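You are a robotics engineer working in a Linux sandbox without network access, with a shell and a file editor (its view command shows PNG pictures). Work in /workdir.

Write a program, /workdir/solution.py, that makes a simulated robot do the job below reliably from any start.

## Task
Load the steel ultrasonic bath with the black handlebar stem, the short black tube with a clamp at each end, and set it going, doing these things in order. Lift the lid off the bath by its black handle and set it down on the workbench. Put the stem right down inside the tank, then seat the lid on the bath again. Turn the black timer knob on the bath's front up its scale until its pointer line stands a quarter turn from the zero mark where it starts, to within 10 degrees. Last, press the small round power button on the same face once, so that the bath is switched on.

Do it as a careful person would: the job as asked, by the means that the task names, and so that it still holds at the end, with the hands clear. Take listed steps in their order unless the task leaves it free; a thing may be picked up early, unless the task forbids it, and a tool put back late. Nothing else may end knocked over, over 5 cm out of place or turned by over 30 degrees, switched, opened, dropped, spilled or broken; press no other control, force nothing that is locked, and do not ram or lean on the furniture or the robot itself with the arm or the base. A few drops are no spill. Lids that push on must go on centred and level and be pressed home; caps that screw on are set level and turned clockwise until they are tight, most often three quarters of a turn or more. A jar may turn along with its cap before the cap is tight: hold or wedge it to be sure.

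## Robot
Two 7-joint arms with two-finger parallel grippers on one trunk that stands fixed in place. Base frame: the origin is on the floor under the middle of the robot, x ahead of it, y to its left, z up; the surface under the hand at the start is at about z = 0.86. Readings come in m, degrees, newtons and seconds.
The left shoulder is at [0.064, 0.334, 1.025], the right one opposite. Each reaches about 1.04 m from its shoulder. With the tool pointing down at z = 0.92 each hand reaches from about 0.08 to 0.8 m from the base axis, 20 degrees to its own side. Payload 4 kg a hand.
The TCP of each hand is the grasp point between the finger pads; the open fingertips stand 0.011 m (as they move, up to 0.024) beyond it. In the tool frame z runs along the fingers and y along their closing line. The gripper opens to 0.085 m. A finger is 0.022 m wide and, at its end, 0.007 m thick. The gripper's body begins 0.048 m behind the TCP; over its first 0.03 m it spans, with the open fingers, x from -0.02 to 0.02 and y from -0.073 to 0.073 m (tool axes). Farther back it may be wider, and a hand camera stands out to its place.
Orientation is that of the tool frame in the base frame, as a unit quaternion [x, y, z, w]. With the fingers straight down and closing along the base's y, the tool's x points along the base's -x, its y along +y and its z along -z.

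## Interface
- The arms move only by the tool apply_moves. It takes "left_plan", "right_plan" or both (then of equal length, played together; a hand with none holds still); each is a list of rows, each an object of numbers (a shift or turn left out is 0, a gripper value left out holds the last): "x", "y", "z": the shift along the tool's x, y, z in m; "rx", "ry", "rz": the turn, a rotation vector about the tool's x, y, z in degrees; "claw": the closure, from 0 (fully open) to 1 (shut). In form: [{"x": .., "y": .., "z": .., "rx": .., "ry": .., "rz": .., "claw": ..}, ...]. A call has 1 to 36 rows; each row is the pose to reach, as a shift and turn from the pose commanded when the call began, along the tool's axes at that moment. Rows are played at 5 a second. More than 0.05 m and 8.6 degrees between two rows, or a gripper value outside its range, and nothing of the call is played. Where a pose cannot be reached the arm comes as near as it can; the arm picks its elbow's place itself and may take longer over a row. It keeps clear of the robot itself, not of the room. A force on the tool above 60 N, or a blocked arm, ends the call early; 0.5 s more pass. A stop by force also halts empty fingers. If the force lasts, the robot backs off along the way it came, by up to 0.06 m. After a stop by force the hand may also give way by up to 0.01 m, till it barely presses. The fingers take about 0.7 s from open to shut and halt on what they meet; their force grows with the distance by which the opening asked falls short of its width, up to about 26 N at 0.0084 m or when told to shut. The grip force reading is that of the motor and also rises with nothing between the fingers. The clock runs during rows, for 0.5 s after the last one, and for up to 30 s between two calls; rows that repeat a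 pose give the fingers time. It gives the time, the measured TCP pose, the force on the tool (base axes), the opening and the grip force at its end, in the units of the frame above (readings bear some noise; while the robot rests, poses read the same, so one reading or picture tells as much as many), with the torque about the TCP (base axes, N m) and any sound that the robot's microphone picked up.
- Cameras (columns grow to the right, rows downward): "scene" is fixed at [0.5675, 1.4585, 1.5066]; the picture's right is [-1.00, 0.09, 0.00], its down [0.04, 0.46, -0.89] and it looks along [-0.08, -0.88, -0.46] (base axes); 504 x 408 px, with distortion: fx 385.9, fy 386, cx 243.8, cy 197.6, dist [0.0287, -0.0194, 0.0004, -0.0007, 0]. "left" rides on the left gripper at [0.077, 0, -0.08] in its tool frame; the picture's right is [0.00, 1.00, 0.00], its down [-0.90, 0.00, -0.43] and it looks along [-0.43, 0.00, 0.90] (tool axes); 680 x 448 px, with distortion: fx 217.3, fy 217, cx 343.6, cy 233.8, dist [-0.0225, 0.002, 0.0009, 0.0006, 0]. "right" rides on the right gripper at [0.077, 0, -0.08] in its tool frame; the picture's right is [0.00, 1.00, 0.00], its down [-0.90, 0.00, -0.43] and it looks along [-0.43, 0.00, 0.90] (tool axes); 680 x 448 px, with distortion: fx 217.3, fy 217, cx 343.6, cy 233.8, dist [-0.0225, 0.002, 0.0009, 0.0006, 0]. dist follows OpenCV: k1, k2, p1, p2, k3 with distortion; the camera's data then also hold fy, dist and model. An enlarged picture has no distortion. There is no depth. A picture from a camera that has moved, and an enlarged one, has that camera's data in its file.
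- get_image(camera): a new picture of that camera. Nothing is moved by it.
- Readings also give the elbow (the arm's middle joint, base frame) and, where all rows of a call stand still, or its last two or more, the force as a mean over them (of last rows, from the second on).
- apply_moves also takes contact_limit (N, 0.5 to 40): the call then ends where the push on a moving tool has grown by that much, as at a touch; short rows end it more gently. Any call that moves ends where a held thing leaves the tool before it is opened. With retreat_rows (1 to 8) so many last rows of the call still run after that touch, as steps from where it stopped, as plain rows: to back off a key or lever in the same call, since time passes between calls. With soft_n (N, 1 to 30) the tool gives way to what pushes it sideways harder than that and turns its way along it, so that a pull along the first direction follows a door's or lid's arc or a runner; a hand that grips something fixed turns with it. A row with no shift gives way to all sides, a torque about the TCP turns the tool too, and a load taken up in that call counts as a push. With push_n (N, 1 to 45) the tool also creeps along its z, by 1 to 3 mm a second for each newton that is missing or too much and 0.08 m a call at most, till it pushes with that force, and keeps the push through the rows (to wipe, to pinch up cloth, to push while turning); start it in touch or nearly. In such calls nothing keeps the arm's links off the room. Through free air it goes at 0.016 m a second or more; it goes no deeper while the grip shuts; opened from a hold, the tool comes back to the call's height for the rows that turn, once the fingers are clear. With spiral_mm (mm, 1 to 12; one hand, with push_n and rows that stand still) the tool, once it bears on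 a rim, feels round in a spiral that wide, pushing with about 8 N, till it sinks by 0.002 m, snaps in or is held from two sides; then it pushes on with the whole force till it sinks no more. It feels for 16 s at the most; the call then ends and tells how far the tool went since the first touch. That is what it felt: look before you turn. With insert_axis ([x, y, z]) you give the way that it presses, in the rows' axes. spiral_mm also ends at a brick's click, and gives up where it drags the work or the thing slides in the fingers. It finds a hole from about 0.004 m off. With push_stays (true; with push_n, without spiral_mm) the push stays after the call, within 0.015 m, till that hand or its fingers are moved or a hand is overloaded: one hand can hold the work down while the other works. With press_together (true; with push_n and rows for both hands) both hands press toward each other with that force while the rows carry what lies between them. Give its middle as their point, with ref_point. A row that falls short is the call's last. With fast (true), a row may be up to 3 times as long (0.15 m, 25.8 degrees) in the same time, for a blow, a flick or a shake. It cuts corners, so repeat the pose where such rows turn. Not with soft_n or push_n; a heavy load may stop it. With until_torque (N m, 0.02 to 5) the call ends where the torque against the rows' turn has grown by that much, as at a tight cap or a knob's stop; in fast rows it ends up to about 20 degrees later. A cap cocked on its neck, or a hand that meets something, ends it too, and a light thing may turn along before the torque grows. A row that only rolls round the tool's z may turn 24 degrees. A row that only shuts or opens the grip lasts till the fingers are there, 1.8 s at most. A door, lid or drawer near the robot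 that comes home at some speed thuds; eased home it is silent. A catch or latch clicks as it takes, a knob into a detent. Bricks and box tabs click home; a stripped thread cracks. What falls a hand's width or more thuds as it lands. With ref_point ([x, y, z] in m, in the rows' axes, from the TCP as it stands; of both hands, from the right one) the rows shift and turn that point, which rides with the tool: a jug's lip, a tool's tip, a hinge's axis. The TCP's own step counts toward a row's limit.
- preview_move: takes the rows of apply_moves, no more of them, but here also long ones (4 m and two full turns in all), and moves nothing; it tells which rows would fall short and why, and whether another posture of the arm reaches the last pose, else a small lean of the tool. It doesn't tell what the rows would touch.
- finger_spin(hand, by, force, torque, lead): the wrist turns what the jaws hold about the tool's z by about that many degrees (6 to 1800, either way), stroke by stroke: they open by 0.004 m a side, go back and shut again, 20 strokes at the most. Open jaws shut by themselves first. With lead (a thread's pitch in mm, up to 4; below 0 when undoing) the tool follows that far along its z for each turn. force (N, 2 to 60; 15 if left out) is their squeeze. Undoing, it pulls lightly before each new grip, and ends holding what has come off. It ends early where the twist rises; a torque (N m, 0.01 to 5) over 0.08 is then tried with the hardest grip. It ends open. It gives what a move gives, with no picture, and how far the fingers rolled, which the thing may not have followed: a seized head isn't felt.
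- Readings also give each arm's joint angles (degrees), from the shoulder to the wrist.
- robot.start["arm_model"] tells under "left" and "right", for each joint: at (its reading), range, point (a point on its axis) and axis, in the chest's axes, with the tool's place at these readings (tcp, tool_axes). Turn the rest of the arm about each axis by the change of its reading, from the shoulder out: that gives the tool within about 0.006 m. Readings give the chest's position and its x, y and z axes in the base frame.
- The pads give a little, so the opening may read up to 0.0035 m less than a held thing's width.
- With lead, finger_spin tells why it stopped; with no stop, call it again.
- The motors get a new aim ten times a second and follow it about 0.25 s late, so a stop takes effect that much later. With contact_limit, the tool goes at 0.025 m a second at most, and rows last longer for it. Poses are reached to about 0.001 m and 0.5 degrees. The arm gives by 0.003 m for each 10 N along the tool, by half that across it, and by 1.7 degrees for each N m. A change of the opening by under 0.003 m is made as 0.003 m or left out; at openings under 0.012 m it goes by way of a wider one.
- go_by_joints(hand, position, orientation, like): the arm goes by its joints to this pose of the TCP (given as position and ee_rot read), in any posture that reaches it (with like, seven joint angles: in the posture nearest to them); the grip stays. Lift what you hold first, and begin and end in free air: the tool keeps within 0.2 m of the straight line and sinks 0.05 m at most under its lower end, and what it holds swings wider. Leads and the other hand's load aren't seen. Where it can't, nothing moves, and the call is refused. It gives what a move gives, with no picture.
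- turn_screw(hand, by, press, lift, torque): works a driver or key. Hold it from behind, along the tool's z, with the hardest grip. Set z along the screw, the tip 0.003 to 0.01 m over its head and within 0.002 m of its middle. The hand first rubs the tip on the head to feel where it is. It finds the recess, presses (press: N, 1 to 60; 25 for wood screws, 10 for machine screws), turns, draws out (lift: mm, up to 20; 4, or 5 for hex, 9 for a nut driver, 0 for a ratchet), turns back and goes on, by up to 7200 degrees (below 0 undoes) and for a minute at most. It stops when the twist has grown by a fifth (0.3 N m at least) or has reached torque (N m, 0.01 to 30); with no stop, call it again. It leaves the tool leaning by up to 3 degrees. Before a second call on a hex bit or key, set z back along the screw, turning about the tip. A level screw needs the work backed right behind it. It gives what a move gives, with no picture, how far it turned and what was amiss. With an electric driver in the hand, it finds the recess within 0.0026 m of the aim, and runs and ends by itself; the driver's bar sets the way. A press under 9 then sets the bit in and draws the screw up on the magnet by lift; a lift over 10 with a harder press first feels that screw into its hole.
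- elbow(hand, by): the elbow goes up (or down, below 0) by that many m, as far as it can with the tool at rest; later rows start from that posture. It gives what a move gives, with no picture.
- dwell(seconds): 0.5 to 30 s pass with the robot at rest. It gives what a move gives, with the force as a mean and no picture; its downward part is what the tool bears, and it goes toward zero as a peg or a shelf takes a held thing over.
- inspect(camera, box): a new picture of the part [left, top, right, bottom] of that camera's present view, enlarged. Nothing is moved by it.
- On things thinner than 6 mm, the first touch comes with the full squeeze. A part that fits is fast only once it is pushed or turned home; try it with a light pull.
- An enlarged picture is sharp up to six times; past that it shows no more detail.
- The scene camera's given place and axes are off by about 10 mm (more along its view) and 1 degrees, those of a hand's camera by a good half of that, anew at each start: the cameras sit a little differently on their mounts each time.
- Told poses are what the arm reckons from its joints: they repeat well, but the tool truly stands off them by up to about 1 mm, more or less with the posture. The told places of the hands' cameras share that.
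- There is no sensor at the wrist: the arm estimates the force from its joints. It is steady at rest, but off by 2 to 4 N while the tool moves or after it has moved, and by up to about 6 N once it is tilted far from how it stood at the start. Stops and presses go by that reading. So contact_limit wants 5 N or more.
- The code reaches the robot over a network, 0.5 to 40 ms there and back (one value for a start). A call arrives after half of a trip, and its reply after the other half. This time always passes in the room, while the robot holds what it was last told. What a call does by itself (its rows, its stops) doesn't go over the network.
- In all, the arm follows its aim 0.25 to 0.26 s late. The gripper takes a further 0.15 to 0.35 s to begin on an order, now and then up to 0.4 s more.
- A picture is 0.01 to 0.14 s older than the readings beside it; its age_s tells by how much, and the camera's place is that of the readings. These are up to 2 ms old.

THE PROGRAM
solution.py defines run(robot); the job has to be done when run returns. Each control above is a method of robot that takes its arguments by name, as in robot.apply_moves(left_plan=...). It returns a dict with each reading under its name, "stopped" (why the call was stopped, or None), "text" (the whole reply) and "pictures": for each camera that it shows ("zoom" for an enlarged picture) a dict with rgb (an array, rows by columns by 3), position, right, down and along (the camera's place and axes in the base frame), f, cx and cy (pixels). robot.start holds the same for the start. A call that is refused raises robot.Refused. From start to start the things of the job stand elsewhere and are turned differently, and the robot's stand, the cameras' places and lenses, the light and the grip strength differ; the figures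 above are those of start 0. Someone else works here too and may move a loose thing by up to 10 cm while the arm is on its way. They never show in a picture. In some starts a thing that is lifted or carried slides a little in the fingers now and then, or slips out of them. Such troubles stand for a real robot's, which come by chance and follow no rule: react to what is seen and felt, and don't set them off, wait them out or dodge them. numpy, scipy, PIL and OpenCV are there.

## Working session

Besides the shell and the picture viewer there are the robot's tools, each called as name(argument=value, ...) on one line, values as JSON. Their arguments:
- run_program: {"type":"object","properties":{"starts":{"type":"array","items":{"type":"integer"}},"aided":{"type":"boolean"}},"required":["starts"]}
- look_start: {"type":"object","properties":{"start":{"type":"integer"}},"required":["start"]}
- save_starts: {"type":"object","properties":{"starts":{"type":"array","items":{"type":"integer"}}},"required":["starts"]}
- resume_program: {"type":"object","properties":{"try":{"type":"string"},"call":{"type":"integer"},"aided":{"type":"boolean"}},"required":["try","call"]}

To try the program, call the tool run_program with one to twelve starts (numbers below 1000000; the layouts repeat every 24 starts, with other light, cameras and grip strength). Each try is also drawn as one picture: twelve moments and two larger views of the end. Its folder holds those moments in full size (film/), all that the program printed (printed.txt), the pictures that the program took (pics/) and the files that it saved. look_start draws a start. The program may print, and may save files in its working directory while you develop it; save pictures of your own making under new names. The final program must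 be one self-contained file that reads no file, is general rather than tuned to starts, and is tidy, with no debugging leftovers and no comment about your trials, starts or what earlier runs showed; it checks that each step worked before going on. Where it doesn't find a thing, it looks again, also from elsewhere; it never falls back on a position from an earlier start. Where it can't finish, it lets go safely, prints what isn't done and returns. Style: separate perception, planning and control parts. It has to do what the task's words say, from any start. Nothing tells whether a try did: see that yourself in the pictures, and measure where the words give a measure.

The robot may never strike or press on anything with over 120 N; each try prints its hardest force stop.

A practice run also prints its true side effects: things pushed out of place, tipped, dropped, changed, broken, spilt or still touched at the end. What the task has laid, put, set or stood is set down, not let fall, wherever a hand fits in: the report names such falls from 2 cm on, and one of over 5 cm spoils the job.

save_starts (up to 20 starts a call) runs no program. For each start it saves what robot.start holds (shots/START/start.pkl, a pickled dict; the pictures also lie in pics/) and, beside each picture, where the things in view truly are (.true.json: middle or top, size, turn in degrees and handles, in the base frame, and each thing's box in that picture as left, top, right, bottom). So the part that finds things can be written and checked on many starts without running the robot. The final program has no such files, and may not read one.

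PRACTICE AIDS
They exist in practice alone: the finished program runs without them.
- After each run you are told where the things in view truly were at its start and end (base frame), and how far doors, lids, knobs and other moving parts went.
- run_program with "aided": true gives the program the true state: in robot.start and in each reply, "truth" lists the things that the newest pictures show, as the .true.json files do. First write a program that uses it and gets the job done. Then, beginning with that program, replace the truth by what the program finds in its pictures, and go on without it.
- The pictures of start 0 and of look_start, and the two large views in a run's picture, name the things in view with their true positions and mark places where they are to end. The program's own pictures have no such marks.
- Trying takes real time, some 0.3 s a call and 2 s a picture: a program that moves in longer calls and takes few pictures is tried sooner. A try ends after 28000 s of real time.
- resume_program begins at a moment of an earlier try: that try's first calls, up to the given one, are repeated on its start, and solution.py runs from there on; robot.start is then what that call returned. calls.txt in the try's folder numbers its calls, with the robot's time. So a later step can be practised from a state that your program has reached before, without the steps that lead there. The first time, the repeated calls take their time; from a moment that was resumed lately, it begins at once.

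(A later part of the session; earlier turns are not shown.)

View /workdir/view/slips_a.png

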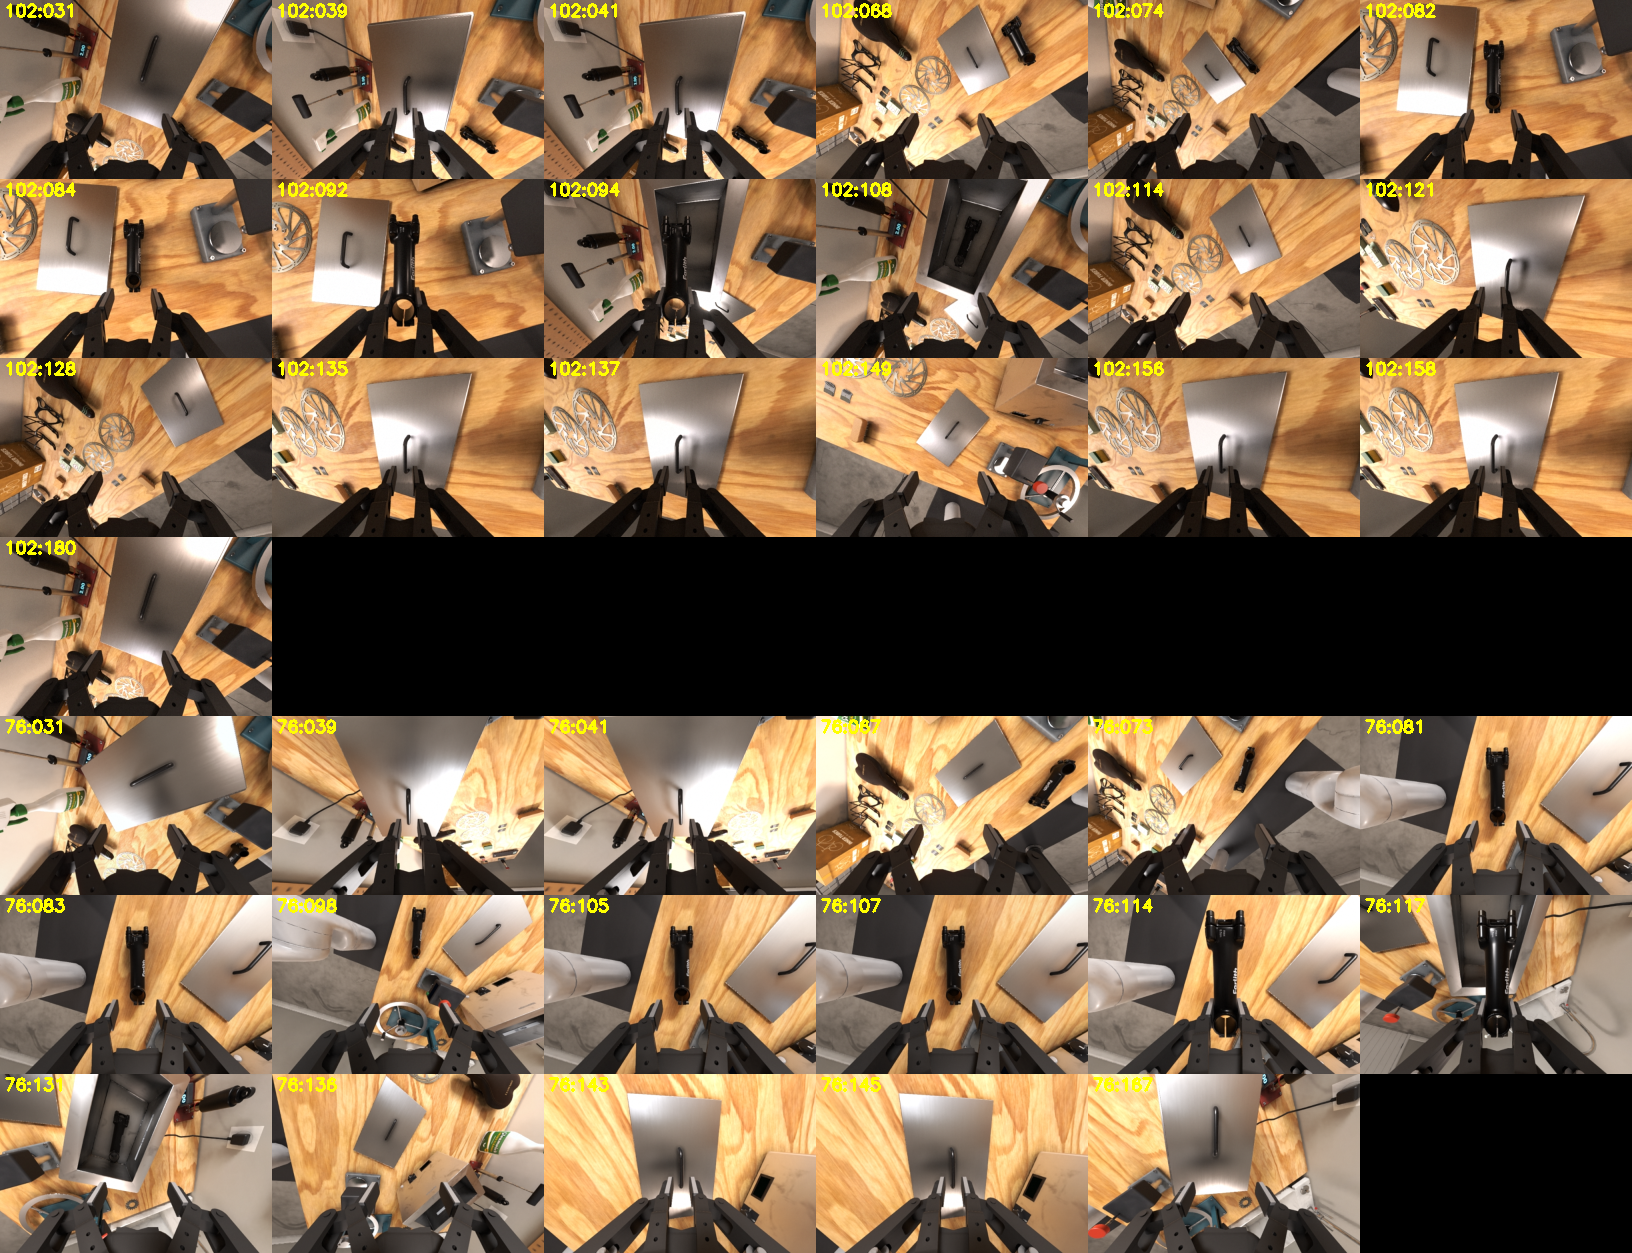

